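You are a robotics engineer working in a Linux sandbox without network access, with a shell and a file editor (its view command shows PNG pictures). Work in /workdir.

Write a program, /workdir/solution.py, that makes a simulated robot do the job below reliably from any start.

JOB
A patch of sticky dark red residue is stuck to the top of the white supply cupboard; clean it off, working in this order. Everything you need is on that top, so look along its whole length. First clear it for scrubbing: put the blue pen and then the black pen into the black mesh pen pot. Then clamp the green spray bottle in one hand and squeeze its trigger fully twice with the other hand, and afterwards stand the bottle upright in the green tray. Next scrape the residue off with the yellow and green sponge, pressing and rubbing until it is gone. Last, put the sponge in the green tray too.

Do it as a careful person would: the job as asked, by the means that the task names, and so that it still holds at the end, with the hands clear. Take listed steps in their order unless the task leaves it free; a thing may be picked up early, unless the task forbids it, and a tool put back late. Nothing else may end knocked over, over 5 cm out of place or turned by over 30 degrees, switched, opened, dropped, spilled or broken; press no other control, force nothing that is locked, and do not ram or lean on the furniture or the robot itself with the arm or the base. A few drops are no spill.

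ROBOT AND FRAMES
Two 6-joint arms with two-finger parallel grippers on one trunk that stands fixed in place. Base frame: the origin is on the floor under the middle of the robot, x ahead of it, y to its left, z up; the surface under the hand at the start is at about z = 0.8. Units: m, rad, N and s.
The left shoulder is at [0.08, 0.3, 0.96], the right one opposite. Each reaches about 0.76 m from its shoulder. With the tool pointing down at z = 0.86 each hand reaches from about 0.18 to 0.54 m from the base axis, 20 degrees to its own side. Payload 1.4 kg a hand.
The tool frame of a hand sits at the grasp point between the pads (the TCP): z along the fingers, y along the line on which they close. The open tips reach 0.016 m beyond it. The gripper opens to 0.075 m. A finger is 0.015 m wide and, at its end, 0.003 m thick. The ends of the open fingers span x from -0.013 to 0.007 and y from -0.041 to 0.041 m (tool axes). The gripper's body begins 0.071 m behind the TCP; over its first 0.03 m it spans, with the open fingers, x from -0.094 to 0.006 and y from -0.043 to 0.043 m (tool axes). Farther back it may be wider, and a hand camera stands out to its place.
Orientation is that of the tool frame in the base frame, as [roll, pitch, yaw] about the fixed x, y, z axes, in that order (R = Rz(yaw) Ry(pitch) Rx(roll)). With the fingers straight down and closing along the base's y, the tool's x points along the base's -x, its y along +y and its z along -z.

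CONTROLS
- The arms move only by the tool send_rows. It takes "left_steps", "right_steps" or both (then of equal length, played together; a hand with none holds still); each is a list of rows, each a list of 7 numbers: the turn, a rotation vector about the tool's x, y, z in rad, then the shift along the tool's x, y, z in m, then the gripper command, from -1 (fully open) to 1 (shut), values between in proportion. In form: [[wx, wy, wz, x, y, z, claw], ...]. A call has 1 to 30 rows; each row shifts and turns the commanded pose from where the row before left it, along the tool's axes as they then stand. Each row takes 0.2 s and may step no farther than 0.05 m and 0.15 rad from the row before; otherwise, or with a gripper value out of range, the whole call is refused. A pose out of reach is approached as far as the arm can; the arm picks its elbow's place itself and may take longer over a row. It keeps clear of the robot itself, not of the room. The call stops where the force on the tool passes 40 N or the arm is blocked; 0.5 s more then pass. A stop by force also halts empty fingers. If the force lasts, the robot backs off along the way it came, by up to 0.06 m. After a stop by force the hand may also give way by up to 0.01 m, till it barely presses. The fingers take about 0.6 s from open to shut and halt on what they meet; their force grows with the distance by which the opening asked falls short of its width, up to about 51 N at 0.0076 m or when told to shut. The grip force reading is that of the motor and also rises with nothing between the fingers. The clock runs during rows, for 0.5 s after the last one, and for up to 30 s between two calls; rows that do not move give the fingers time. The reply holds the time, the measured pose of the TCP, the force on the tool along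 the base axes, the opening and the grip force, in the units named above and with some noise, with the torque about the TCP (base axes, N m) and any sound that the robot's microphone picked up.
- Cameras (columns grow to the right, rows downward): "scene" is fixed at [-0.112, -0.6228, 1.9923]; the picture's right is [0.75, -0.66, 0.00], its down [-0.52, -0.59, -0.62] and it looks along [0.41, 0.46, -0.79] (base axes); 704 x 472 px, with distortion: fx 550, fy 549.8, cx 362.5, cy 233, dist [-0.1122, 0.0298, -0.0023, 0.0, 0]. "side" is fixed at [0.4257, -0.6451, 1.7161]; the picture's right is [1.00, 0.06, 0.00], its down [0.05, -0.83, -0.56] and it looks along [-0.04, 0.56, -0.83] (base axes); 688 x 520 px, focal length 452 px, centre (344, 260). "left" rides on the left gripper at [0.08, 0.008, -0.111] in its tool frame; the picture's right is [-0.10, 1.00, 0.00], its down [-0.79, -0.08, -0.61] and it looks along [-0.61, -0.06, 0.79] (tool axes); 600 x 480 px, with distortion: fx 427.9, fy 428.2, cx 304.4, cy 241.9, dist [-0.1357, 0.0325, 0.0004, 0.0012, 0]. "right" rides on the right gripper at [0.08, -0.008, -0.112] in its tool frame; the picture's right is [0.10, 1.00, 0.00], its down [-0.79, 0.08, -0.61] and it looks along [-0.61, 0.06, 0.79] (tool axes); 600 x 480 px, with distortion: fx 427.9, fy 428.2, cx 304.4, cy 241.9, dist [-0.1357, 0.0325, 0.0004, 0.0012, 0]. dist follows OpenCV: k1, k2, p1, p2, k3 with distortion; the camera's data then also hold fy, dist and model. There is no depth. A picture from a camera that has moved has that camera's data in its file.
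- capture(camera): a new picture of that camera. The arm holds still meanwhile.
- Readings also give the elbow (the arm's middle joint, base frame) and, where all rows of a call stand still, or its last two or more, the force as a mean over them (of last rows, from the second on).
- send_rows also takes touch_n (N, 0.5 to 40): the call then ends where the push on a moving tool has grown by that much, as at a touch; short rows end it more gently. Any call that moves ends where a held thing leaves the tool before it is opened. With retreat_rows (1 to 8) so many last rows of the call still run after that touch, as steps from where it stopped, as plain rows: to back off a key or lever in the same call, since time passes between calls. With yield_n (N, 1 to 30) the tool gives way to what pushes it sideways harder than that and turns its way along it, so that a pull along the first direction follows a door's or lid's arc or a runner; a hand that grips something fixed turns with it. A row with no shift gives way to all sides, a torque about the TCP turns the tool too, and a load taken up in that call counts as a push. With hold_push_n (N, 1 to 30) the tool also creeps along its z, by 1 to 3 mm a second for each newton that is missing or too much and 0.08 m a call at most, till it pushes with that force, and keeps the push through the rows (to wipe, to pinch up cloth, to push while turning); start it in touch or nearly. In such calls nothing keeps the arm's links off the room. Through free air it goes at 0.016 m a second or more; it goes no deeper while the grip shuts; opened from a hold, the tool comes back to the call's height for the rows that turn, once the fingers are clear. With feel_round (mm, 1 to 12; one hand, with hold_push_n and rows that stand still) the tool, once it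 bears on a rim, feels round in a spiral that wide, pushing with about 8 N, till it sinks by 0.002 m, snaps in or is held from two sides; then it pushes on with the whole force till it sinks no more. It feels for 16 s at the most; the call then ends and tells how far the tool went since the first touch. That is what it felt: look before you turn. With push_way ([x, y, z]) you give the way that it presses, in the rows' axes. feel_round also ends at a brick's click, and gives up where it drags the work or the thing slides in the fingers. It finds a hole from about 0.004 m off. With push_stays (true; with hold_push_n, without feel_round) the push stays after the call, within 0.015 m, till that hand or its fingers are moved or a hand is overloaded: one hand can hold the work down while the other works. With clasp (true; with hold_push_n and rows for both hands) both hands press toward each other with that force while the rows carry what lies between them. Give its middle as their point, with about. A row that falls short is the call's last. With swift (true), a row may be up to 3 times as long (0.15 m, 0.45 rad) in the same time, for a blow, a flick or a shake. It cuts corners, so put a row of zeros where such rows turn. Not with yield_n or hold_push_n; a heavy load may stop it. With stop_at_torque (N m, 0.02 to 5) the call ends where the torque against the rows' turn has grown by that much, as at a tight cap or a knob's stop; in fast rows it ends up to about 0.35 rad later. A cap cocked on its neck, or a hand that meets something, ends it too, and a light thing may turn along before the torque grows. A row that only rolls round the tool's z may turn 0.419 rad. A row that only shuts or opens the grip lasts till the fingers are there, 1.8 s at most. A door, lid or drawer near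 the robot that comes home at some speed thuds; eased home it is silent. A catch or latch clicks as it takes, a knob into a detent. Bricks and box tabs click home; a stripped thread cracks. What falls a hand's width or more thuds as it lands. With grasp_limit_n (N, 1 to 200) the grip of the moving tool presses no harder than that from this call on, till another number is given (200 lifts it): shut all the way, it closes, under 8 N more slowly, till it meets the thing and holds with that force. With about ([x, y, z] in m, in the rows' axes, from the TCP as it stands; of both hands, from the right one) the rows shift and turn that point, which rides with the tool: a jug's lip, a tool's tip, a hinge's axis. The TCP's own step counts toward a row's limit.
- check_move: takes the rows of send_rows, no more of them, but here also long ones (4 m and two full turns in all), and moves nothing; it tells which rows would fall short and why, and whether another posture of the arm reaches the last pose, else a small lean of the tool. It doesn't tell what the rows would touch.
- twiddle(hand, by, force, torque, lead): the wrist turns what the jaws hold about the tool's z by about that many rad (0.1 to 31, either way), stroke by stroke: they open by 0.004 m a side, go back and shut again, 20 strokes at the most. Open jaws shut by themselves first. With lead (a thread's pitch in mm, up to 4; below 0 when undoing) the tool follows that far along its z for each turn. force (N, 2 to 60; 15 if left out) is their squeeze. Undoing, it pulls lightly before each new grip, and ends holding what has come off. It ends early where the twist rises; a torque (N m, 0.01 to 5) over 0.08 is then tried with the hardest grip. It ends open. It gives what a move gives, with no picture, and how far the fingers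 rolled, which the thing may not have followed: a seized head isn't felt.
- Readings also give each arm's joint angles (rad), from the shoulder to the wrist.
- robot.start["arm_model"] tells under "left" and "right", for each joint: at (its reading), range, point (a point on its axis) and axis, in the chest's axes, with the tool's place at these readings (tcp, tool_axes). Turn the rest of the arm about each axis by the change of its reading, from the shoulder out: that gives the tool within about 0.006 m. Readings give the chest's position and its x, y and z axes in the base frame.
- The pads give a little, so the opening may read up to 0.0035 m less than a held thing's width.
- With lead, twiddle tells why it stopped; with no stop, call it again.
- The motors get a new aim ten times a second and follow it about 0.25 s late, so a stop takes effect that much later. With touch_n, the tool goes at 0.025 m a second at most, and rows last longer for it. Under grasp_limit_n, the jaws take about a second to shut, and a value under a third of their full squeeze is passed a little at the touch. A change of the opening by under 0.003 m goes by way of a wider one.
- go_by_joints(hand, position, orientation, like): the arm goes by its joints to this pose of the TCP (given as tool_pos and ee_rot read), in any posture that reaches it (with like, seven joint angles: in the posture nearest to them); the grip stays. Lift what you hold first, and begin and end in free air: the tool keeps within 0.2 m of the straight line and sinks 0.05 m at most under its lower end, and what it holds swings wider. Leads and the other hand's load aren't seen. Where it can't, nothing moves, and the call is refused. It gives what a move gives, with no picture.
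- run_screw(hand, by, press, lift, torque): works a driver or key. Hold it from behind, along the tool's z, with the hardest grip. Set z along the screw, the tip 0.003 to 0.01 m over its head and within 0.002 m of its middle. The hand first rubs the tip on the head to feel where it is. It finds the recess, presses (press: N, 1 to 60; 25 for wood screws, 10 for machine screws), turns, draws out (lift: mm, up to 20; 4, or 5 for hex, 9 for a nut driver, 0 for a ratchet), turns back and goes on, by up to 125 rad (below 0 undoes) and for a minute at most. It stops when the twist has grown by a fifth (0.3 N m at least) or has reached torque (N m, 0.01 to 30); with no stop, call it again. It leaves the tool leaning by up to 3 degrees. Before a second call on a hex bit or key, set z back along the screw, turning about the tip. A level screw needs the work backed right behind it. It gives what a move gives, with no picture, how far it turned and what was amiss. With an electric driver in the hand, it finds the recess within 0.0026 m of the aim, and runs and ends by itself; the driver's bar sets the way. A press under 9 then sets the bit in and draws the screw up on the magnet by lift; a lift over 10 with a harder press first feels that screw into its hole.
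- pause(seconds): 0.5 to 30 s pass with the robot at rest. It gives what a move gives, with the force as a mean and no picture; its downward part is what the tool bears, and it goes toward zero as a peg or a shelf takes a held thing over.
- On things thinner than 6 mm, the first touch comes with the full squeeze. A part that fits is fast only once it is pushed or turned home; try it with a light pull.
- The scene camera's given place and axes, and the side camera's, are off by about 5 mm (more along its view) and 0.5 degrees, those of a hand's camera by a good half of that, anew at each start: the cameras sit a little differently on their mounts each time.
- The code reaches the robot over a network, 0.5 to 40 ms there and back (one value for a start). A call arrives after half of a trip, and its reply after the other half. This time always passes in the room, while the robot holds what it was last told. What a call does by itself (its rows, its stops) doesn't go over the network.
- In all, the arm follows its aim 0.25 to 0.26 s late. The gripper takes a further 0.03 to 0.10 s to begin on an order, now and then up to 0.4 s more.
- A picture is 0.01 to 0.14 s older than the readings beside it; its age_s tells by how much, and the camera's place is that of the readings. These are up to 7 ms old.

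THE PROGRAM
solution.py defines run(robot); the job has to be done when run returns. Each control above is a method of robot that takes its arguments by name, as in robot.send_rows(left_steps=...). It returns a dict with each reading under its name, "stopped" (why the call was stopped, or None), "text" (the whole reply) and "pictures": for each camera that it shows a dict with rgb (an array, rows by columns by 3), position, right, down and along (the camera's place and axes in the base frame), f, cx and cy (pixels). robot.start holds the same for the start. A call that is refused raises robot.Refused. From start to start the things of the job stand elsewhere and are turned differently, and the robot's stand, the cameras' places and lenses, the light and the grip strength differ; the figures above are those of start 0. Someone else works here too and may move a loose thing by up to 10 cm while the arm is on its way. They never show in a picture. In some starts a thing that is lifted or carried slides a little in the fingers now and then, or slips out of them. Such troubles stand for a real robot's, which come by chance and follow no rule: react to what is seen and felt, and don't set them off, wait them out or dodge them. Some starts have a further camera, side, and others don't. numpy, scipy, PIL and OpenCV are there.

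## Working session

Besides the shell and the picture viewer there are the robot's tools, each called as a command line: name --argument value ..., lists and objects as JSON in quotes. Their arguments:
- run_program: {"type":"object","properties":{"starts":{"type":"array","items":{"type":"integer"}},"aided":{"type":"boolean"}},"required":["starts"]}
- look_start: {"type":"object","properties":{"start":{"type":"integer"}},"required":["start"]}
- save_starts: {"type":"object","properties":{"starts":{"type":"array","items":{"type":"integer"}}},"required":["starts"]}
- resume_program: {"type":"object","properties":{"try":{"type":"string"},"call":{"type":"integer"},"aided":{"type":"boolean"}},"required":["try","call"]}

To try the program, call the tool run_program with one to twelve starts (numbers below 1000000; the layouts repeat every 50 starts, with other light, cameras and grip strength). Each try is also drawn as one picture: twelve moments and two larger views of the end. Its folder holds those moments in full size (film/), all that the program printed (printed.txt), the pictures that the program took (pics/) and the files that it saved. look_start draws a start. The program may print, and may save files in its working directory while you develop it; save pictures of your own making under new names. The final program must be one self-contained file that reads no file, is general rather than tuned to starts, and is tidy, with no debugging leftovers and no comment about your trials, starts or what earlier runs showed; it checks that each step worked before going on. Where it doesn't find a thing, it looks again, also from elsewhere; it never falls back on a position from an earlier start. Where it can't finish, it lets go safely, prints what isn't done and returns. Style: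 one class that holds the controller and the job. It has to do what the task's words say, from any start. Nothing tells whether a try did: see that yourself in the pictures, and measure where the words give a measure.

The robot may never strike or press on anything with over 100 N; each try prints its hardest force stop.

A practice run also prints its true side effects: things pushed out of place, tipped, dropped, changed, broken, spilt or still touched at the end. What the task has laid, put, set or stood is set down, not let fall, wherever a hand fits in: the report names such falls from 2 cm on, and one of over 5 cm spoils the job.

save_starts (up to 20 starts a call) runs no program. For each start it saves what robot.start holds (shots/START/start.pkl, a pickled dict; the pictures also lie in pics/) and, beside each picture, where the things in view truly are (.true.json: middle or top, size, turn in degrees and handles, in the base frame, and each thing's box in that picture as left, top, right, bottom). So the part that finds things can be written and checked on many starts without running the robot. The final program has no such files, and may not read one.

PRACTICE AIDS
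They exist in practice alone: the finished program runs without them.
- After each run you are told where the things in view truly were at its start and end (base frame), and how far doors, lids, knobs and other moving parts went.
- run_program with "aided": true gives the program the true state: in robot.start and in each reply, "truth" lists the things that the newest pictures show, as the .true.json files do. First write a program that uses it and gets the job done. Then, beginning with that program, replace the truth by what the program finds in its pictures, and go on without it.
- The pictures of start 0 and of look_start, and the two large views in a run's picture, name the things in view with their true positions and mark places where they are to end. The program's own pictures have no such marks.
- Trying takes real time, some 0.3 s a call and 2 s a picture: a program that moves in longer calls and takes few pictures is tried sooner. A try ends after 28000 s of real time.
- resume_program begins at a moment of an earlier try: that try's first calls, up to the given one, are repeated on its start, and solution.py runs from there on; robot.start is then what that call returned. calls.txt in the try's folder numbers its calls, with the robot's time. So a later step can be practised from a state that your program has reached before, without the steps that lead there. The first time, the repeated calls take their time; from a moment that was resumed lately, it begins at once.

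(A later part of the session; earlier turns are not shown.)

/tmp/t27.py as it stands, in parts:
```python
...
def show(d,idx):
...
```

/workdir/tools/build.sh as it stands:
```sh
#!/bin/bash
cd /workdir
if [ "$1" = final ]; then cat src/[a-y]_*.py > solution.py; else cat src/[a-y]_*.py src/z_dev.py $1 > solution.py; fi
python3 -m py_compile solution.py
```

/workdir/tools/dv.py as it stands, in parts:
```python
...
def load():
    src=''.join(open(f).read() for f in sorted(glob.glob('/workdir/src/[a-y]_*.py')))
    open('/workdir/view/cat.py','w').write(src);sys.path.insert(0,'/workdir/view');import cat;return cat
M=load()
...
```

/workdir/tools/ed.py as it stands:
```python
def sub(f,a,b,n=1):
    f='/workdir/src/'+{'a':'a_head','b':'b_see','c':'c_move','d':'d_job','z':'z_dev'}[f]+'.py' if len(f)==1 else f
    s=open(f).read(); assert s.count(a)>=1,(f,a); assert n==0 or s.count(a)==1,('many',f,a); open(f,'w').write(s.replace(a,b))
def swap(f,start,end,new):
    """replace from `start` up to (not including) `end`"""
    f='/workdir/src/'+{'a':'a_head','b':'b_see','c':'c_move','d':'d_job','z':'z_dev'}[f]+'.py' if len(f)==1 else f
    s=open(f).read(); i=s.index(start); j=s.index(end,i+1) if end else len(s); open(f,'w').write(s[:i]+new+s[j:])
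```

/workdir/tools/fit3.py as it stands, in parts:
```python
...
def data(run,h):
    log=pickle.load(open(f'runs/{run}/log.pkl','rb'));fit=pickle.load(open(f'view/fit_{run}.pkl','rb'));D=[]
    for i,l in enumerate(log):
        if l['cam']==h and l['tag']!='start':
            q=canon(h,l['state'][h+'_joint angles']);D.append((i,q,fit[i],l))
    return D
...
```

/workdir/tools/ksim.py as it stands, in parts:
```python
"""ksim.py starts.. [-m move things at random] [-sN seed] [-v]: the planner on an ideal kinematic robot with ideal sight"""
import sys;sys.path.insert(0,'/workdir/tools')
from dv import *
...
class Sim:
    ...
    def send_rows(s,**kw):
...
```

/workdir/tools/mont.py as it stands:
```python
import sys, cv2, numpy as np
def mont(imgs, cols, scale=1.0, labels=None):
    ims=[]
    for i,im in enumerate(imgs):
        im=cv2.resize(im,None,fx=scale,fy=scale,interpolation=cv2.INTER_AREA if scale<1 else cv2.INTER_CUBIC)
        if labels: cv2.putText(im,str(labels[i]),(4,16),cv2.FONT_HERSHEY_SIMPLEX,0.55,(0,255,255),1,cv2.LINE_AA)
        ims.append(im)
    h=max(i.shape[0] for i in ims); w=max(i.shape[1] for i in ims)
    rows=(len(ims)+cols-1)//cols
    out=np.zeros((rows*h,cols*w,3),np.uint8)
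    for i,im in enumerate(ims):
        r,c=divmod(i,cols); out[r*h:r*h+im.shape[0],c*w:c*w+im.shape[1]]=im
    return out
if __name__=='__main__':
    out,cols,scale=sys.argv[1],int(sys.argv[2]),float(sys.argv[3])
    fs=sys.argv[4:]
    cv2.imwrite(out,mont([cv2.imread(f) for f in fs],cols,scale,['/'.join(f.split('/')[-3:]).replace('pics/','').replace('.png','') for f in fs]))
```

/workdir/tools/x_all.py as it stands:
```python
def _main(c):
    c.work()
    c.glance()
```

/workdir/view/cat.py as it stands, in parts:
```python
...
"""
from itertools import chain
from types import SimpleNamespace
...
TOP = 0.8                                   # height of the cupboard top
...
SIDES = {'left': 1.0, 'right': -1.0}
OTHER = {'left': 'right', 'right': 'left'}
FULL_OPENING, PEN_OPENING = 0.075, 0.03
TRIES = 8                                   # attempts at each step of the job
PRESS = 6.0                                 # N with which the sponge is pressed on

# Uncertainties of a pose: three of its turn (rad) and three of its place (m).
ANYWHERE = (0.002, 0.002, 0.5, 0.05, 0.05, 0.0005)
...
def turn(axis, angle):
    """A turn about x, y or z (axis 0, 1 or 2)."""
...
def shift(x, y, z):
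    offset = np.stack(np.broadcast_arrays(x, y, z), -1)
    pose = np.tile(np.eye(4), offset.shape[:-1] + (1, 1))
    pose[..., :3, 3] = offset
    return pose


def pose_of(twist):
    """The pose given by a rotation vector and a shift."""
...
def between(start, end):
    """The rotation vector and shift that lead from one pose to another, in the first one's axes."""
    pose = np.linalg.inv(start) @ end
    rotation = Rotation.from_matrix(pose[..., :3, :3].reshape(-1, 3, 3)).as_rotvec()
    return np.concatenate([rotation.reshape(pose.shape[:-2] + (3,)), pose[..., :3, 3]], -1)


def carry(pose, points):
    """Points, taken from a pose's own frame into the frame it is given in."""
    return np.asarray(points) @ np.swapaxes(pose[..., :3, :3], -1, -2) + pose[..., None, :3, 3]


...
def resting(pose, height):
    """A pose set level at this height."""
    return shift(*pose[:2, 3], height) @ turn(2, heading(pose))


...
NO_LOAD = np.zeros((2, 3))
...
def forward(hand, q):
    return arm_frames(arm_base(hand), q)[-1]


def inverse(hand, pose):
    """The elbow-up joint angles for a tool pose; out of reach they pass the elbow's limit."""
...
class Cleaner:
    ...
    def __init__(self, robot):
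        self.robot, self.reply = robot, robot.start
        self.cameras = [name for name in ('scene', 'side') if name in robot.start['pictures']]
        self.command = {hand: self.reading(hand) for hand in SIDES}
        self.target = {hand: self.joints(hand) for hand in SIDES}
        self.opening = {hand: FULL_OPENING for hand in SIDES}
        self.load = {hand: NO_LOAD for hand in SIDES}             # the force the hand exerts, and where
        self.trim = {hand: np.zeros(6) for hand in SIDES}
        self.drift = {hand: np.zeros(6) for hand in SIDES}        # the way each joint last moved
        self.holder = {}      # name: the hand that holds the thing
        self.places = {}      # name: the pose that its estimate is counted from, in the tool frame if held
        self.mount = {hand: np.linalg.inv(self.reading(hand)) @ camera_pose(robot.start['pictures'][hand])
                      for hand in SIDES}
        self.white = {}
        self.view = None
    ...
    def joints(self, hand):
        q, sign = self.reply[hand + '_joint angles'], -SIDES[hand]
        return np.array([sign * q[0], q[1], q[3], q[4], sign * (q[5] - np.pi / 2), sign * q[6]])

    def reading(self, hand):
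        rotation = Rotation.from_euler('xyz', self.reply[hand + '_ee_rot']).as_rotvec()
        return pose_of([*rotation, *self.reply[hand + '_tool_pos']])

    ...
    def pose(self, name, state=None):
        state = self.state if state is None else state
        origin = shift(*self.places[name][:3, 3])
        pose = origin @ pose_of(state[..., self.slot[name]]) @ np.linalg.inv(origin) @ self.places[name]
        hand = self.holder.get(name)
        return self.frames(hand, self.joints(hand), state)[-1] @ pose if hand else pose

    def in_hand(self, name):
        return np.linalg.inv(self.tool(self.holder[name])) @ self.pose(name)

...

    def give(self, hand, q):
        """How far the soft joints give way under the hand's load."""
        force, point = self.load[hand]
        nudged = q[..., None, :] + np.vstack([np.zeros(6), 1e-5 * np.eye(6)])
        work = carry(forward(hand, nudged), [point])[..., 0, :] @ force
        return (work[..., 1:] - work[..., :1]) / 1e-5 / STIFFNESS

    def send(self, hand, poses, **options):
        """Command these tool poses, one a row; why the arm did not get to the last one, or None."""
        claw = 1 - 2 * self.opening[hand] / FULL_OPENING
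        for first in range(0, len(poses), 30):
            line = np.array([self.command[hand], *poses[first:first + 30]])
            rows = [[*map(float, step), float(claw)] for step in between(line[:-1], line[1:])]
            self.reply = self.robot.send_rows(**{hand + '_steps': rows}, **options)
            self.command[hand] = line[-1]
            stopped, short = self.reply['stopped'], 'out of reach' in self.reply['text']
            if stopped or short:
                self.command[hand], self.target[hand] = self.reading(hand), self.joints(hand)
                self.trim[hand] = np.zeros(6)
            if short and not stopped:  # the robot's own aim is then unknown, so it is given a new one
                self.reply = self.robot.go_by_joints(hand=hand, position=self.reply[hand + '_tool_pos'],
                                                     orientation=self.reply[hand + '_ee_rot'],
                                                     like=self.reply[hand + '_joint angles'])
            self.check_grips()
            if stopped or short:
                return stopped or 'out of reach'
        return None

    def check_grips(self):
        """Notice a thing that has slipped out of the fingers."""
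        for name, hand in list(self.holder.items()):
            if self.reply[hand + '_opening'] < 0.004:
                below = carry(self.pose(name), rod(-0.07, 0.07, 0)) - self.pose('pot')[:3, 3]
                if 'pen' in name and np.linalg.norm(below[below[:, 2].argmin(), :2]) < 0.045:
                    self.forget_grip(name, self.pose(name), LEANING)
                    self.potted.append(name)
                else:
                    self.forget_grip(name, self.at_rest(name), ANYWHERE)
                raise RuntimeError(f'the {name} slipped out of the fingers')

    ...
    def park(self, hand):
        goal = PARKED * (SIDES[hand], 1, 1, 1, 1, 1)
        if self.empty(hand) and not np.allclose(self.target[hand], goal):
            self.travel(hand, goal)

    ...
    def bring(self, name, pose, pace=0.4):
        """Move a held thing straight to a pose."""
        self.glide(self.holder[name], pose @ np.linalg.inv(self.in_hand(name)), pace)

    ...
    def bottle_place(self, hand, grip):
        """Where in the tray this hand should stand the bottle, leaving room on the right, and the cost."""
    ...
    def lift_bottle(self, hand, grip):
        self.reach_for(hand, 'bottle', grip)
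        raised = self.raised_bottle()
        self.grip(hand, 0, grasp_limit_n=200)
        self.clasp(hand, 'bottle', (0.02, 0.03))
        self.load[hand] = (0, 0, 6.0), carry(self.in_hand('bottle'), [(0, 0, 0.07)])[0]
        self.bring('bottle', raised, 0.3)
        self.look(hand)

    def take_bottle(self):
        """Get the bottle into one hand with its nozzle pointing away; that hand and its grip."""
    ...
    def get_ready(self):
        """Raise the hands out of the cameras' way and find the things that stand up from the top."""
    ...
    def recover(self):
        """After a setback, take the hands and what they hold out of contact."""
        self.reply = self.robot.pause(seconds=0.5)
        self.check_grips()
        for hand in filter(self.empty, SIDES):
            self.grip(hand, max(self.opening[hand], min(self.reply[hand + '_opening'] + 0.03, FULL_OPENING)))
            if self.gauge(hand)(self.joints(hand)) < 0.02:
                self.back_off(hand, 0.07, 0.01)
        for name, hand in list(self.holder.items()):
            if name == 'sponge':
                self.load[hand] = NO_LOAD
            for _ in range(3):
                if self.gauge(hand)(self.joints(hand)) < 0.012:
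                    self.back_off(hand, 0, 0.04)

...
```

```bash
cd /workdir; cat > /tmp/t29.py <<'EOF'
import pickle,numpy as np,cv2
np.set_printoptions(linewidth=200,suppress=True,precision=3)
im=np.full((500,1500,3),255,np.uint8)
for s,col in ((21,0),(13,1)):
    D=pickle.load(open('/workdir/runs/027_start%d/data.pkl'%s,'rb'))
    for x,step,e,jl,F,T,st0,st,F2 in D:
        c=(0,0,255) if st else (0,150,0)
        for k,(u,v) in enumerate((((1e3*np.linalg.norm(e[3:])-20)/70,np.linalg.norm(F)/25),((np.linalg.norm(e[:3])-.08)/.2,np.linalg.norm(F)/25),((1e3*np.linalg.norm(e[3:])-20)/70,(F[2]+18)/25))):
            p=(int(k*500+u*480+10),int(490-v*480))
            if col: cv2.circle(im,p,4,c,1 if step else -1)
            else: cv2.rectangle(im,(p[0]-4,p[1]-4),(p[0]+4,p[1]+4),c,1 if step else -1)
    if s==21:
        for r in sorted(D,key=lambda r:np.linalg.norm(r[2][3:]))[::2]: print('%.2f %.4f e%.0f a%.3f'%(r[0],r[1],1e3*np.linalg.norm(r[2][3:]),np.linalg.norm(r[2][:3])),r[3][1:4],r[4],'%.1f'%np.linalg.norm(r[4]),'STOP' if r[7] else r[8])
for k in range(3): cv2.rectangle(im,(k*500+10,10),(k*500+490,490),(0,0,0))
cv2.imwrite('/workdir/view/a.png',im)
EOF
python3 /tmp/t29.py
```

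```text
0.44 0.0020 e40 a0.139 [0.017 0.02  0.099] [ 2.3 -1.6 -1.2] 3.0 [ 1.1 -0.4 -2.6]
0.44 0.0020 e42 a0.147 [0.016 0.024 0.107] [ 0.   0.4 -0.9] 1.0 [-1.3 -0.5 -3.2]
0.44 0.0020 e43 a0.146 [0.016 0.025 0.102] [-4.9  3.  -8.4] 10.2 STOP
0.44 0.0000 e46 a0.154 [0.017 0.028 0.111] [-4.3  1.7 -7.1] 8.5 [-0.8  0.3 -5. ]
0.44 0.0000 e47 a0.158 [0.027 0.027 0.105] [ 3.9 -2.9 -2.6] 5.5 STOP
0.44 0.0020 e49 a0.158 [0.025 0.035 0.098] [-1.1 -0.2 -5.8] 5.9 [-0.4 -0.6 -5.1]
0.63 0.0020 e49 a0.146 [0.033 0.019 0.093] [10.4 -4.  -0.1] 11.1 STOP
0.44 0.0003 e50 a0.158 [0.02  0.041 0.094] [ -6.1   2.7 -10.4] 12.4 [-2.8  2.2 -8.1]
0.44 0.0003 e51 a0.176 [0.036 0.015 0.124] [ 2.8 -1.5 -2.9] 4.3 STOP
0.44 0.0020 e51 a0.164 [0.016 0.043 0.103] [-4.1  2.8 -9.5] 10.7 [-3.2  1.5 -6.8]
0.44 0.0020 e53 a0.162 [0.018 0.051 0.092] [-4.1  2.9 -9.1] 10.4 [-4.1  0.6 -9.3]
0.44 0.0003 e53 a0.171 [0.017 0.043 0.112] [-3.2  2.7 -8.2] 9.2 [-2.9  2.2 -7.6]
0.44 0.0000 e55 a0.177 [0.023 0.045 0.11 ] [ 1.3 -1.6 -3.2] 3.8 STOP
0.63 0.0020 e56 a0.169 [0.029 0.03  0.109] [-13.8   5.1 -13.5] 20.0 [-6.1  2.5 -7.7]
0.63 0.0000 e56 a0.169 [0.024 0.035 0.11 ] [ 0.6 -0.7 -2.5] 2.7 STOP
0.63 0.0020 e57 a0.162 [0.039 0.027 0.096] [ 9.  -4.4  0.2] 10.0 STOP
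0.44 0.0000 e58 a0.179 [0.04  0.041 0.1  ] [ 0.5 -0.7 -8.9] 8.9 [ 0.7 -0.3 -7.7]
0.63 0.0003 e58 a0.176 [0.034 0.022 0.119] [ -9.4   5.  -10.6] 15.0 [-5.6  2.4 -7.6]
0.63 0.0020 e59 a0.170 [0.034 0.039 0.097] [-10.5   4.4 -11.7] 16.3 [-7.7  2.3 -9.8]
0.44 0.0000 e60 a0.199 [0.045 0.027 0.126] [ 2.2 -1.  -5.9] 6.4 STOP
0.44 0.0000 e60 a0.187 [0.042 0.044 0.102] [ 3.1 -1.4 -5.8] 6.7 STOP
0.44 0.0003 e62 a0.199 [0.04  0.039 0.119] [ 2.1 -0.9 -5.6] 6.0 STOP
0.63 0.0000 e64 a0.183 [0.05  0.018 0.116] [ -7.    2.8 -10.4] 12.8 STOP
0.63 0.0003 e67 a0.185 [0.053 0.022 0.107] [ 9.5 -5.   0.9] 10.8 STOP
0.63 0.0000 e67 a0.182 [0.053 0.03  0.1  ] [16.5 -6.4  2.4] 17.9 STOP
0.63 0.0003 e68 a0.182 [0.053 0.034 0.095] [ -8.    4.  -11.9] 14.9 STOP
0.63 0.0020 e69 a0.197 [0.037 0.045 0.113] [-5.3  2.2 -8.5] 10.3 [-5.5  2.4 -8.6]
0.63 0.0000 e70 a0.197 [0.047 0.03  0.121] [-3.1  1.  -7.9] 8.5 STOP
0.63 0.0000 e70 a0.195 [0.057 0.019 0.117] [11.1 -4.6  1.2] 12.1 STOP
0.63 0.0020 e71 a0.191 [0.054 0.033 0.104] [-2.6  1.4 -8. ] 8.5 STOP
0.63 0.0000 e72 a0.197 [0.058 0.025 0.113] [ 2.2 -1.3 -4.9] 5.5 STOP
0.63 0.0000 e74 a0.201 [0.067 0.011 0.122] [ 8.9 -4.1 -1.5] 9.9 STOP
0.63 0.0003 e75 a0.202 [0.058 0.032 0.114] [-0.4 -0.2 -6.4] 6.4 STOP
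0.63 0.0000 e76 a0.200 [0.064 0.027 0.111] [15.2 -5.3  2.6] 16.3 STOP
0.63 0.0020 e78 a0.209 [0.065 0.028 0.116] [12.3 -5.9  0.4] 13.6 [12.9 -5.6  0.5]
0.63 0.0003 e81 a0.219 [0.064 0.028 0.128] [11.8 -4.5 -0.3] 12.6 STOP
```

View /workdir/view/a.png

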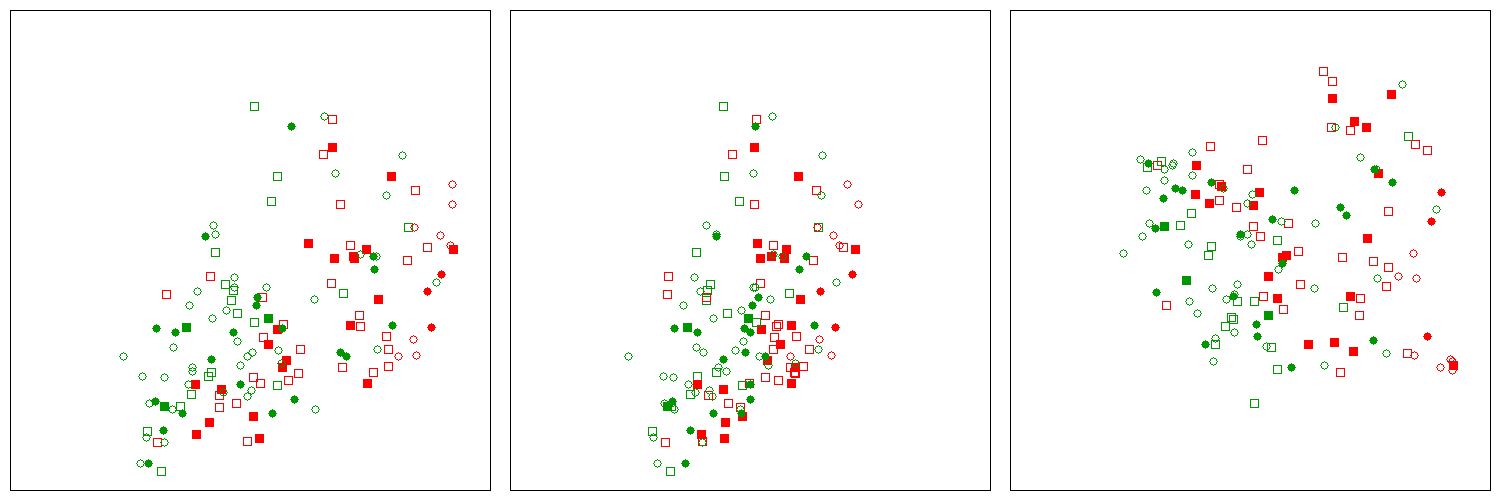

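```bash
cd /workdir; cat > /tmp/t30.py <<'EOF'
import pickle,numpy as np,itertools
from scipy.optimize import minimize
np.set_printoptions(linewidth=200,suppress=True,precision=3)
for s in (21,13):
    D=pickle.load(open('/workdir/runs/027_start%d/data.pkl'%s,'rb'))
    f=dict(e=[np.linalg.norm(r[2][3:]) for r in D],a=[np.linalg.norm(r[2][:3]) for r in D],sh=[r[3][1] for r in D],el=[r[3][2] for r in D],wr=[r[3][3] for r in D],F=[np.linalg.norm(r[4]) for r in D],Fx=[r[4][0] for r in D],Fz=[r[4][2] for r in D],Ty=[r[5][1] for r in D],step=[r[1] for r in D],x=[r[0] for r in D])
    y=np.array([bool(r[7]) for r in D])*2-1.;res=[]
    for n in (1,2,3):
        for ks in itertools.combinations(f,n):
            X=np.array([f[k] for k in ks]).T;sd=X.std(0);Z=np.c_[(X-X.mean(0))/sd,np.ones(len(y))]
            r=minimize(lambda w:np.logaddexp(0,-y*(Z@w)).sum()+.02*w[:-1]@w[:-1],np.zeros(n+1));res.append((n,r.fun,ks,int((y*(Z@r.x)<0).sum()),r.x[:-1]/sd))
    for n in (1,2,3):
        for r in sorted([r for r in res if r[0]==n],key=lambda r:r[1])[:3]: print(s,'%.1f'%r[1],*r[2:])
EOF
OMP_NUM_THREADS=1 python3 /tmp/t30.py; OMP_NUM_THREADS=1 python3 - <<'EOF'
import pickle,numpy as np
L=pickle.load(open('/workdir/runs/027_start21/log.pkl','rb'))
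print([round(L[i][2]['time']-L[i-1][2]['time'],2) for i in range(40,70)],[L[i][0][:2] for i in range(40,70)])
EOF
```

```text
21 31.6 ('sh',) 15 [103.797]
21 35.6 ('a',) 19 [60.535]
21 36.1 ('e',) 19 [106.977]
21 28.4 ('sh', 'Fz') 9 [115.092   0.234]
21 28.4 ('sh', 'F') 9 [134.293  -0.203]
21 28.8 ('sh', 'Fx') 10 [93.39   0.162]
21 27.1 ('sh', 'F', 'Ty') 10 [138.282  -0.18    7.271]
21 27.3 ('sh', 'Fz', 'step') 6 [ 111.952    0.228 -542.051]
21 27.4 ('sh', 'F', 'Fx') 8 [119.075  -0.176   0.091]
13 7.7 ('e',) 2 [466.679]
13 11.3 ('a',) 5 [178.968]
13 17.3 ('sh',) 12 [147.041]
13 5.9 ('a', 'wr') 1 [ 302.59  -240.848]
13 6.1 ('e', 'Ty') 1 [505.939 -16.021]
13 6.2 ('e', 'wr') 1 [ 527.927 -111.806]
13 4.9 ('e', 'F', 'Fz') 1 [530.866  -0.487  -0.499]
13 4.9 ('a', 'wr', 'step') 1 [  366.209  -291.566 -1421.468]
13 5.0 ('e', 'el', 'step') 1 [  601.729   168.507 -1801.26 ]
[1.3, 0.8, 0.7, 1.3, 0.8, 0.7, 1.3, 0.8, 0.7, 1.3, 0.8, 0.8, 1.2, 0.8, 0.8, 0.7, 0.8, 0.8, 0.7, 0.8, 0.8, 1.2, 0.8, 0.8, 1.2, 0.8, 0.8, 0.7, 0.8, 1.3] ['se', 'go', 'go', 'se', 'go', 'go', 'se', 'go', 'go', 'se', 'go', 'go', 'se', 'go', 'go', 'se', 'go', 'se', 'go', 'se', 'go', 'se', 'go', 'go', 'se', 'go', 'go', 'se', 'go', 'se']
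```

```bash
cd /workdir; cat > /tmp/x_block.py <<'EOF'
def _main(c):
    c.get_ready()
    hand,grip=c.take_bottle()
    c.park(OTHER[hand])
    c.squeezes=2
    spot,cost=c.bottle_place(hand,grip)
    c.bring('bottle', resting(c.pose('bottle'), TOP + 0.09))
    high=shift(0,0,0.1)@spot
    def lag(tag,st,cmd):
        e=between(cmd,c.reading(hand));jl=c.joints(hand)-inverse(hand,cmd)
        print(tag,'e%.0f a%.3f'%(1e3*np.linalg.norm(e[3:]),np.linalg.norm(e[:3])),np.round(jl[1:4],3),'miss',np.round(1e3*(c.reading(hand)-forward(hand,c.target[hand]))[:3,3]),np.round(c.reply[hand+'_ft_force']),'STOP' if st else '',c.reply['text'].split('stops so far')[-1][4:150].replace('\n','|'))
    def joints_to(P):
        c.reply=c.robot.go_by_joints(hand=hand,position=list(P[:3,3]),orientation=list(Rotation.from_matrix(P[:3,:3]).as_euler('xyz')),like=c.reply[hand+'_joint angles'])
        c.command[hand]=P
        return c.reply['stopped']
    real=c.send
    def move(pose,pace,opts,tag):
        got=[]
        c.send=lambda h,poses,**o:(got.append(poses),None)[1]
        c.bring('bottle',pose,pace)
        c.send=real;poses=list(got[0]);q=c.target[hand].copy();t0=c.reply['time'];st=None
        if opts=='hops':
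            for P in poses[2::3]+poses[-1:]: st=st or joints_to(P)
        else: st=c.send(hand,poses,**opts)
        c.target[hand]=q
        lag('%s n%d t%.1f'%(tag,len(poses),c.reply['time']-t0),st,poses[-1])
        if st: joints_to(poses[-1])
    move(high,0.4,{},'start')
    for opts in ({},dict(yield_n=30),dict(swift=True),dict(touch_n=40),dict(stop_at_torque=5),'hops',dict(yield_n=30),{}):
        move(shift(0,0,-0.04)@high,0.3,opts,'down %s'%opts)
        move(high,0.3,opts,'   up')
    move(shift(-0.17,0.03,0)@high@turn(2,-0.5),0.4,dict(yield_n=30),'far yield')
    move(high,0.4,dict(yield_n=30),'back yield')
    move(shift(-0.17,0.03,0)@high@turn(2,-0.5),0.4,'hops','far hops')
    move(high,0.4,'hops','back hops')
EOF
tools/build.sh /tmp/x_block.py
```

```text
(no output)
```

run_program --starts '[21]' --aided true

```text
start 21: the program ran to its end; ended at 140 s after 71 calls; force stops 0; side effects: spray is still touched; picture: runs/028_start21/film.png
truly, at the start (base frame, m): pen middle [0.519, 0.281, 0.805], turned -178.0 degrees; pen pot middle [0.687, 0.256, 0.849], turned -105.0 degrees; pen middle [0.451, 0.198, 0.805], turned -159.0 degrees; small spray bottle middle [0.467, 0.039, 0.912], turned 94.0 degrees; small spray bottle trigger middle [0.468, 0.008, 0.98], turned to -0.0 degrees (shut 0.0, open 20.0); returns tray top [0.62, -0.01, 0.803], turned 0.0 degrees; sponge middle [0.392, -0.299, 0.816]; returns tray middle [0.62, -0.01, 0.825], turned 180.0 degrees; whiteboard wiper middle [0.62, -0.35, 0.814], turned -180.0 degrees; packed tray middle [0.476, 0.55, 0.755], turned -90.0 degrees; right supply cupboard door middle [0.325, -0.249, 0.541], turned to 0.0 degrees (shut 0.0, open 108.0); left supply cupboard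 door middle [0.325, 0.149, 0.541], turned to 0.0 degrees (shut 0.0, open 108.0)
truly, at the end (base frame, m): pen middle [0.519, 0.281, 0.805], turned -178.0 degrees; pen pot middle [0.687, 0.256, 0.849], turned -105.0 degrees; pen middle [0.451, 0.198, 0.805], turned -159.0 degrees; small spray bottle middle [0.644, 0.045, 0.995], turned 157.0 degrees; small spray bottle trigger middle [0.673, 0.034, 1.063], turned to -0.0 degrees (shut 0.0, open 20.0); returns tray top [0.62, -0.01, 0.803], turned 0.0 degrees; sponge middle [0.392, -0.299, 0.816]; returns tray middle [0.62, -0.01, 0.825], turned 180.0 degrees
truly, parts that move: small spray bottle trigger turns from 0 (shut) to 20 (open) degrees: -0 at the start, -0 to -0 on the way, -0 at the end; right supply cupboard door turns from 0 (shut) to 108 (open) degrees: 0 at the start, 0 to 0 on the way, 0 at the end; left supply cupboard door turns from 0 (shut) to 108 (open) degrees: 0 at the start, 0 to 0 on the way, 0 at the end
 [-0.01, -0.17, 0
down {'yield_n': 30} n10 t2.6 e73 a0.200 [0.061 0.019 0.12 ] miss [ 5. -4.  8.] [16. -6.  1.]  : 81.0|left_tool_pos: [0.633, 0.0415, 1.1104]|left_ee_rot: [3.114, 1.232, 2.69]|left_ft_force: [15.7, -6.5, 1.0]|left_torque: [0.05, 0.16, -0.03]|
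   up n10 t2.6 e52 a0.155 [0.027 0.035 0.096] miss [-0. -0. 13.] [ -8.   4. -10.]  : 83.6|left_tool_pos: [0.6278, 0.0447, 1.1555]|left_ee_rot: [3.119, 1.225, 2.695]|left_ft_force: [-7.5, 4.0, -10.3]|left_torque: [-0.04, -0.13, 0.
down {'swift': True} n10 t2.6 e73 a0.200 [0.062 0.017 0.121] miss [ 5. -4.  9.] [16. -8.  1.]  : 86.2|left_tool_pos: [0.633, 0.0414, 1.1107]|left_ee_rot: [3.117, 1.232, 2.691]|left_ft_force: [15.7, -7.6, 1.0]|left_torque: [0.06, 0.09, -0.03]
   up n10 t2.5 e52 a0.153 [0.018 0.047 0.089] miss [-1. -1. 14.] [ -8.   3. -11.]  : 88.7|left_tool_pos: [0.6272, 0.0446, 1.1558]|left_ee_rot: [3.119, 1.227, 2.693]|left_ft_force: [-7.5, 2.7, -11.0]|left_torque: [-0.05, -0.16, 0.
down {'touch_n': 40} n10 t3.3 e115 a0.345 [0.094 0.017 0.235] miss [ -5.   2. -33.] [ 2. -1. -3.] STOP stopped in row 10 (left hand): the arm was blocked; the commanded pose is now the measured one
   up n10 t2.8 e53 a0.155 [0.018 0.054 0.085] miss [-1. -0. 12.] [-11.   5. -12.]  
down {'stop_at_torque': 5} n10 t3.0 e117 a0.343 [0.09  0.031 0.221] miss [ -5.   1. -35.] [ 0. -0. -2.] STOP stopped in row 10 (left hand): the arm was blocked; the commanded pose is now the measured one
   up n10 t2.6 e52 a0.157 [0.023 0.04  0.094] miss [-1. -1. 13.] [ -8.   5. -10.]  
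down hops n10 t3.2 e72 a0.196 [0.061 0.021 0.114] miss [ 5. -4.  9.] [12. -5. -0.]  
   up n10 t3.3 e54 a0.156 [0.014 0.063 0.08 ] miss [-1. -1. 11.] [ -8.   3. -10.]  
down {'yield_n': 30} n10 t3.0 e117 a0.343 [0.092 0.026 0.224] miss [ -5.   1. -35.] [ 1.  0. -3.] STOP stopped in row 10 (left hand): the arm was blocked; the commanded pose is now the measured one
   up n10 t2.6 e52 a0.153 [0.018 0.05  0.085] miss [-1. -1. 13.] [ -8.   4. -11.]  
down {} n10 t2.5 e73 a0.202 [0.068 0.007 0.128] miss [ 5. -3.  9.] [16. -8.  2.]  
   up n10 t2.6 e52 a0.150 [0.021 0.047 0.08 ] miss [ 1. -1. 13.] [-4.  2. -9.]  
far yield n18 t4.2 e45 a0.158 [0.045 0.017 0.089] miss [ 2. -0.  4.] [ 8. -3.  1.]  
back yield n18 t4.1 e53 a0.159 [0.037 0.017 0.106] miss [ 1. -1. 12.] [-12.   6. -12.]  
far hops n18 t5.9 e44 a0.158 [0.046 0.009 0.098] miss [ 2. -1.  5.] [ 4. -2. -2.]  
back hops n18 t5.9 e56 a0.163 [0.021 0.057 0.084] miss [-0. -1.  9.] [-11.   5. -13.]  
cpu 22
```

```bash
cd /workdir; cp -r src /tmp/src_021; cat > /tmp/e1.py <<'EOF'
import sys;sys.path.insert(0,'/workdir/tools')
from ed import *
swap('c','    def send(self','    def check_grips','''    def hop(self, hand, pose):
        """Go by the joints to a tool pose nearby."""
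        angles = Rotation.from_matrix(pose[:3, :3]).as_euler('xyz')
        self.reply = self.robot.go_by_joints(hand=hand, position=pose[:3, 3].tolist(), orientation=angles.tolist(),
                                             like=self.reply[hand + '_joint angles'])
        self.command[hand] = pose

    def send(self, hand, poses, **options):
        """Command these tool poses in turn; why the arm did not get to the last one, or None."""
        heavy = self.load[hand][0][2] > 0  # under a weight the arm hangs so low that rows would count as blocked
        claw, size = 1 - 2 * self.opening[hand] / FULL_OPENING, 2 if heavy else 30
        for first in range(0, len(poses), size):
            line = np.array([self.command[hand], *poses[first:first + size]])
            if heavy:
                self.hop(hand, line[-1])
            else:
                rows = [[*map(float, step), float(claw)] for step in between(line[:-1], line[1:])]
                self.reply = self.robot.send_rows(**{hand + '_steps': rows}, **options)
                self.command[hand] = line[-1]
            trouble = self.reply['stopped'] or ('out of reach' if 'out of reach' in self.reply['text'] else None)
            if trouble:
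                self.hold_still(hand, heavy and self.reply[hand + '_opening'] > SHUT)
            self.check_grips()
            if trouble:
                return trouble
        return None

    def hold_still(self, hand, loaded):
        """After a stop the robot's own aim is unknown, so it is given a new one where the arm is."""
        q = self.joints(hand)
        self.command[hand], self.target[hand], self.trim[hand] = self.reading(hand), q, np.zeros(6)
        with suppress(self.robot.Refused):
            self.hop(hand, forward(hand, q + loaded * self.give(hand, q)))

''')
sub('c',"if self.reply[hand + '_opening'] < 0.004:","if self.reply[hand + '_opening'] < SHUT:")
sub('a',"from itertools import chain","from contextlib import suppress\nfrom itertools import chain")
sub('a',"FULL_OPENING, PEN_OPENING = 0.075, 0.03\n","FULL_OPENING, PEN_OPENING, SHUT = 0.075, 0.03, 0.004\n")
sub('a',"PRESS = 6.0                                 # N with which the sponge is pressed on\n","PRESS = 6.0                                 # N with which the sponge is pressed on\nBOTTLE_WEIGHT = 6.0                         # N\n")
sub('c','''    def give(self, hand, q):''','''    def bear(self, name):
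        """Take the load of a held thing's hand to be that thing's weight, which counts for the bottle alone."""
        weight = (0, 0, BOTTLE_WEIGHT), carry(self.in_hand(name), [(0, 0, 0.07)])[0]
        self.load[self.holder[name]] = weight if name == 'bottle' else NO_LOAD

    def give(self, hand, q):''')
sub('d',"        self.load[hand] = (0, 0, 6.0), carry(self.in_hand('bottle'), [(0, 0, 0.07)])[0]\n","        self.bear('bottle')\n")
sub('d',"""            if name == 'sponge':
                self.load[hand] = NO_LOAD
""","""            self.bear(name)
""")
EOF
python3 /tmp/e1.py; grep -n "go_by\|def " tools/ksim.py | head -40; grep -n "send_rows\|_steps" tools/show.py tools/dv.py
```

```text
9:def stack():
15:def footprint(n,P):
21:    def __init__(s,S,seed):
30:    def nudge(s,n):
35:    def put(s,h):
41:    def flag(s,what,v):
43:    def pause(s,seconds): return dict(s.r,stopped=None,text='')
44:    def send_rows(s,**kw):
83:    def clearance(c,h,q,ign=()): return c.gauge(h,ign)(q)
84:    def look(c,camera,wanted=()):
93:    def search_pot(c,view,n):
96:    def search(c,view,n): return n not in c.robot.inpot
97:    def redness(c,grid,step):
100:def one(job):
tools/show.py:19:        c=restore(L,i);h=next((k[:-6] for k in kw if k.endswith('_steps')),'left')
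tools/show.py:20:        print(i,h[0],len(kw.get(h+'_steps',[])),fn,'t%.0f'%rep['time'],np.round(c.tool(h)[:3,3],3),'miss',np.round(1e3*(M.forward(h,c.joints(h))-M.forward(h,c.target[h]))[:3,3]).astype(int),'op %.4f gf %.0f'%(rep[h+'_opening'],rep[h+'_grasp_force']),'F',np.round(rep[h+'_ft_force']).astype(int),(rep['stopped'] or '')[:70],*[l[:60] for l in rep['text'].split('\n') if 'heard' in l or 'out of reach' in l])
```

```bash
cd /workdir; cat tools/ksim.py; cat tools/dv.py | head -40
```

```text
"""ksim.py starts.. [-m move things at random] [-sN seed] [-v]: the planner on an ideal kinematic robot with ideal sight"""
import sys;sys.path.insert(0,'/workdir/tools')
from dv import *
from scipy.spatial.transform import Rotation as Rot
from multiprocessing import Pool
import io,contextlib,traceback
M.FRICTION[:]=0;M.STIFFNESS=M.STIFFNESS*1e6
OPT=[x for x in sys.argv[1:] if x[0]=='-'];V='-v' in OPT
def stack():
    fr=sys._getframe(1);out=[]
    while fr:
        if 'cat.py' in fr.f_code.co_filename and fr.f_code.co_name not in('send','follow','glide','bring','attempt','work','<lambda>','<genexpr>'): out.append(fr.f_code.co_name)
        fr=fr.f_back
    return '<'.join(out[:3])
def footprint(n,P):
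    c=np.vstack([p[1] for p in M.THINGS[n].cover]);lo,hi=c.min(0),c.max(0)
    if n=='bottle': lo[0],hi[0]=-.041,.041
    return M.carry(P,np.mgrid[lo[0]:hi[0]:9j,lo[1]:hi[1]:9j,0:1].reshape(3,-1).T)[:,:2]
class Sim:
    class Refused(Exception): pass
    def __init__(s,S,seed):
        s.start=pickle.load(open(f'/workdir/shots/{S}/start.pkl','rb'));s.rng=rng=np.random.default_rng(seed*1000+S)
        T=start_truth(S);p=T.pop('pens');rng.shuffle(p);T['blue pen'],T['black pen']=p[:2];s.W=T
        s.corner=T['wiper'][:2,3]-(.304,.1);s.residue=s.corner+(.123,.3);s.held={};s.rubs=0;s.warn={};s.calls=0;s.rows=0;s.inpot=set();s.events=[]
        s.r={k:v for k,v in s.start.items() if k!='pictures'};s.cmd={}
        for h in M.SIDES: s.cmd[h]=M.pose_of([*Rot.from_euler('xyz',s.r[h+'_ee_rot']).as_rotvec(),*s.r[h+'_tool_pos']]);s.put(h)
        if '-m' in OPT: s.nudge(rng.choice(['blue pen','black pen','bottle','bottle','sponge','pot','tray']))
        for o in OPT:
            if o[:2]=='-b': s.W['bottle']=M.shift(*s.W['bottle'][:3,3])@M.turn(2,rng.uniform(-np.pi,np.pi) if o=='-b' else np.radians(float(o[2:])))
    def nudge(s,n):
        for _ in range(200):
            a=s.rng.uniform(-np.pi,np.pi);d=s.rng.uniform(.04,.1);P=M.shift(d*np.cos(a),d*np.sin(a),0)@s.W[n];f=footprint(n,P)
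            if (f>s.corner+.01).all() and (f<s.corner+(.41,.79)).all() and np.linalg.norm(f-s.residue,axis=1).min()>.03 and all(np.linalg.norm(f[:,None]-footprint(m,s.W[m]),axis=-1).min()>.025 for m in s.W if m!=n):
                s.W[n]=P;s.events.append(f'moved {n}');return
    def put(s,h):
        q=M.inverse(h,s.cmd[h]);g=-M.SIDES[h];s.r[h+'_joint angles']=[g*q[0],q[1],0,q[2],q[3],g*q[4]+np.pi/2,g*q[5]]
        s.r[h+'_tool_pos']=s.cmd[h][:3,3];s.r[h+'_ee_rot']=Rot.from_matrix(s.cmd[h][:3,:3]).as_euler('xyz')
        for n,(hh,G) in s.held.items():
            if hh==h: s.W[n]=s.cmd[h]@G
        return q
    def flag(s,what,v):
        k=(stack(),what);s.warn[k]=min(v,s.warn.get(k,9))
    def pause(s,seconds): return dict(s.r,stopped=None,text='')
    def send_rows(s,**kw):
        h=next(k[:-6] for k in kw if k.endswith('_steps'));s.calls+=1;text='';qs=[];st=stack();c=s.c
        for row in kw[h+'_steps']:
            assert np.linalg.norm(row[:3])<=.15 and np.linalg.norm(row[3:6])<=.05,row
            s.cmd[h]=s.cmd[h]@M.pose_of(row[:6]);qs.append(s.put(h));s.rows+=1
        qs=np.array(qs)
        if M.slack(qs).min()<0: s.flag('slack',M.slack(qs).min())
        if len(c.places)>3 and not st.startswith('grip') and 'get_ready' not in st:
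            ign=['top']+['tuft']*('pen' in st)
            centres,radii=c.spheres(h,qs,c.tool_spheres(h));solids=c.solids(c.holder)
            ok=M.slack(qs)>.03
            if ok.any() and c.clearance(h,qs[ok],ign).min()<.002:
                names=[n for n,_,_ in solids]+['arm']
                base=c.clearance(h,qs[ok],ign+names).min()
                if base<.002 and 'set_down' not in st: s.flag('room',base)
                for n in names*int(base>=.002):
                    if n=='pot' and st.startswith('stow_pen') or 'set_down' in st: continue
                    v=c.clearance(h,qs[ok],ign+[m for m in names if m!=n]).min()
                    if v<.002 and not(n=='bottle' and ('reach_for' in st or 'back_off' in st)) and not(n=='sponge' and ('reach_for' in st or 'back_off' in st)) and not('pen' in n and ('reach_for' in st or 'back_off' in st)): s.flag(n,v)
        o=(1-row[6])/2*.075;w,f=0,0
        for n,P in s.W.items():
            x,y,z=M.carry(np.linalg.inv(P),s.cmd[h][None,:3,3])[0];ww=0
            if 'pen' in n and abs(x)<.07 and np.hypot(y,z)<.02 and n not in s.inpot: ww=.0095
            if n=='bottle' and np.hypot(x,y)<.03: ww=.024 if .19<z<.23 else .052 if .14<z<.18 and n in s.held and s.held[n][0]!=h else .026 if .1<z<.19 else 0
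            if n=='sponge' and np.hypot(x,y)<.03 and z<.04: ww=.06
            if ww>o:
                w,f=(.041,6) if n=='sponge' else (ww,50)
                if ww==.052: text='heard: click'
                else: s.held.setdefault(n,(h,np.linalg.inv(s.cmd[h])@P))
            elif s.held.get(n,' ')[0]==h:
                del s.held[n]
                if 'pen' in n and np.linalg.norm((P-s.W['pot'])[:2,3])<.035:
                    a=s.rng.uniform(0,7);s.inpot.add(n);s.W[n]=M.shift(*s.W['pot'][:3,3])@M.turn(2,a)@M.shift(.01,0,.063)@M.turn(1,-1.05)
                else:
                    s.W[n]=M.resting(P,M.TOP+.005*('pen' in n));s.events.append('%s down tilt %.2f'%(n[:3],np.arccos(min(1,P[2,2]))))
        s.r[h+'_opening'],s.r[h+'_grasp_force']=max(o,w),f
        if V: print(s.calls,h[0],len(qs),st,s.cmd[h][:3,3],qs[-1])
        return dict(s.r,stopped=None,text=text)
class C(M.Cleaner):
    def clearance(c,h,q,ign=()): return c.gauge(h,ign)(q)
    def look(c,camera,wanted=()):
        s=c.robot;seen=set();c.view=M.SimpleNamespace(camera=camera)
        for n,P in s.W.items():
            if n in c.potted or (n=='sponge' and n in c.holder): continue
            if camera in M.SIDES:
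                x,y,z=M.carry(np.linalg.inv(c.tool(camera)@c.mount[camera])@P,[MID[n] if n!='bottle' else (0,0,.17)])[0]
                if not(z>.03 and abs(x/z)<.75 and abs(y/z)<.65) and n not in c.holder and not (n=='pot' and any('pen' in k for k in c.holder)): continue
            c.assume(n,np.linalg.inv(c.tool(c.holder[n]))@P if n in c.holder else P);seen.add(n)
        return seen
    def search_pot(c,view,n):
        if n in c.robot.inpot: c.assume(n,c.robot.W[n])
        return n in c.robot.inpot
    def search(c,view,n): return n not in c.robot.inpot
    def redness(c,grid,step):
        s=c.robot;s.rubs+=1;spots={1:[(0,0,.025)],2:[(0,.065,.008),(0,-.06,.005)],3:[(.035,-.07,.006)]}.get(s.rubs,[])
        return sum((np.linalg.norm(grid-s.residue-(x,y),axis=-1)<r for x,y,r in spots),np.zeros(grid.shape[:2]))
def one(job):
    S,seed=job;s=Sim(S,seed);c=s.c=C(s);notes=[];M.note=lambda *a:(notes.append(a),V and print('NOTE',*a));t=time.process_time();out=io.StringIO();b=s.W['bottle']
    with contextlib.redirect_stdout(sys.stdout if V else out):
        try: c.work()
        except Exception: print(traceback.format_exc()[-600:])
    from collections import Counter;txt='; '.join(k[:40 if 'not done' in k else 600]+' x%d'%v*(v>1) for k,v in Counter(out.getvalue().replace('setback: ','').split('\n')).items() if k)
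    costs=[a[0][:1]+a[0].split()[-1][:1]+'%.1f'%(np.min(a[1]) if 'grip' in a[0] else a[-1]) for a in notes if 'grip' in a[0] or 'spot' in a[0] or 'turn' in a[0] or 'shift' in a[0]]
    return '%d/%d b(%.2f %.2f %.0f) %s| %s | %s | rows %d cpu %.0f %s'%(S,seed,*b[:2,3],np.degrees(M.heading(b)),txt,', '.join(s.events).replace('bot down tilt 0.00, ','').replace(' down tilt',''),' '.join(costs),s.rows,time.process_time()-t,' '.join('!%s:%s %.3f'%(*k,v) for k,v in s.warn.items()))
if __name__=='__main__':
    a=[j for x in sys.argv[1:] if x[0]!='-' for j in (range(int(x.split(':')[0]),int(x.split(':')[1])+1) if ':' in x else [int(x)])];seed=next((int(x[2:]) for x in OPT if x[1]=='s'),0)
    with Pool(2) as p:
        for r in (map if V else p.imap)(one,[(S,seed) for S in a]): print(r,flush=True)
"""offline helpers"""
import sys,pickle,json,time,glob,os;sys.path.insert(0,'/workdir/tools')
import numpy as np,cv2
from mont import mont
np.set_printoptions(precision=3,suppress=True,linewidth=200)
def load():
    src=''.join(open(f).read() for f in sorted(glob.glob('/workdir/src/[a-y]_*.py')))
    open('/workdir/view/cat.py','w').write(src);sys.path.insert(0,'/workdir/view');import cat;return cat
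M=load()
def truth(things):
    d={};pens=[]
    for t in things:
        n=t['name']
        if 'top' in t: continue
        if n=='pen':
            if not any(np.allclose(t['centre'],p[:3,3]) for p in pens): pens.append(M.shift(*t['centre'])@M.turn(2,np.radians(t['yaw'])))
        k={'returns tray':'tray','small spray bottle':'bottle','whiteboard wiper':'wiper','pen pot':'pot'}.get(n)
        if k: d[k]=M.shift(*t['centre'][:2],t['foot_top_z'][0])@M.turn(2,np.radians(t['yaw']+180*(k=='bottle')))@M.shift(-.0085*(k=='bottle'),0,0)
        if n=='sponge':
            c=np.array(t['corners']);a,b=c[1]-c[0],c[2]-c[1];a=a if np.linalg.norm(a[:2])>np.linalg.norm(b[:2]) else b
            d['sponge']=M.shift(*t['centre'][:2],t['centre'][2]-.016)@M.turn(2,np.arctan2(a[1],a[0]))
    d['pens']=pens;return d
def start_truth(s): return truth(sum([json.load(open(f))['things'] for f in sorted(glob.glob(f'/workdir/shots/{s}/pics/*.true.json'))[::-1]],[]))
def errors(c,T):
    out=[]
    for n in M.THINGS:
        if n not in c.places: out.append(f'{n[:5]} ----');continue
        p=c.pose(n);t=T.get(n) if 'pen' not in n else min(T['pens'],key=lambda t:np.linalg.norm(t[:3,3]-p[:3,3]),default=None)
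        if t is None: out.append(f'{n[:5]} ??');continue
        if n=='black pen': t=t@M.shift(-.004,0,0)
        a=np.degrees(M.heading(p)-M.heading(t));per=360 if n in('bottle','blue pen') else 180;a=0 if n=='pot' else (a+per/2)%per-per/2
        out.append('%s %3.0f %3.0f %3.0f°'%(n[:5],*(1e3*(p-t)[:2,3]),a))
    return ' | '.join(out)
def picture(c,view,mask=False,scale=1):
    im=np.clip(np.nan_to_num(view.rgb[...,::-1])**.8*200,0,255).astype('uint8');im=cv2.resize(im,None,fx=scale,fy=scale,interpolation=cv2.INTER_CUBIC)
    def dots(parts,pose,maps):
        rim=M.outline(view,parts,pose,3)
        if not rim.count: return
        u=np.clip(0.0006*view.focal/np.linalg.norm(M.carry(pose,parts[0][1]).mean(0)),1,2.5);off,vis=M.edges(view,maps,rim,3,u);off=off/u
        for p,o,v in zip(rim.pixels,off,vis):
```

```bash
cd /workdir; cat > /tmp/e2.py <<'EOF'
import sys;sys.path.insert(0,'/workdir/tools')
from ed import *
sub('/workdir/tools/ksim.py',"    def send_rows(s,**kw):","""    def go_by_joints(s,hand,position,orientation,like):
        P=M.pose_of([*Rot.from_euler('xyz',orientation).as_rotvec(),*position]);step=M.between(s.cmd[hand],P)
        n=3;poses=s.cmd[hand]@M.pose_of(np.linspace(0,1,n+1)[:,None]*step)
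        return s.send_rows(**{hand+'_steps':[[*r,1-2*s.c.opening[hand]/.075] for r in M.between(poses[:-1],poses[1:])]})
    def send_rows(s,**kw):""")
sub('/workdir/tools/ksim.py',"not in('send','follow',","not in('hop','send','follow',")
sub('/workdir/tools/show.py',"if k.endswith('_steps')),'left')","if k.endswith('_steps')),kw.get('hand','left'))")
sub('/workdir/tools/show.py',"not in('send','follow',","not in('hop','send','follow',")
sub('d',"""        self.check_grips()
        for hand in filter(self.empty, SIDES):""","""        self.target = {hand: self.joints(hand) for hand in SIDES}
        self.check_grips()
        for hand in filter(self.empty, SIDES):""")
sub('z',"][:7],","][:8],")
EOF
python3 /tmp/e2.py; export OMP_NUM_THREADS=1; python3 tools/ksim.py 18 21 2 3 | cut -c1-330; tools/build.sh tools/x_all.py
```

```text
18/0 b(0.43 0.00 -176) all done| spo 0.31 | pg1.5 pg0.4 bginf tb1.9 bg0.3 bs0.0 ss1.7 | rows 1551 cpu 42 !pot_pen<stow_pen:pot -0.045
21/0 b(0.47 0.05 -86) all done| bla 0.00, spo 0.30 | pg0.7 pg4.7 sp0.3 pg0.3 bg0.4 bs0.0 ss1.8 | rows 1379 cpu 38 !pot_pen<stow_pen:pot -0.038
2/0 b(0.49 0.00 0) all done| spo 0.44 | pg0.1 pg0.1 bg0.3 bs0.0 ss5.3 | rows 1274 cpu 32 !pot_pen<stow_pen:pot -0.042
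3/0 b(0.40 0.04 3) all done| bla 0.00, spo 0.24 | pg0.4 pg5.2 sp0.3 pg0.1 bg0.4 bs0.0 ss1.4 | rows 1432 cpu 42 !pot_pen<stow_pen:pot -0.042
```

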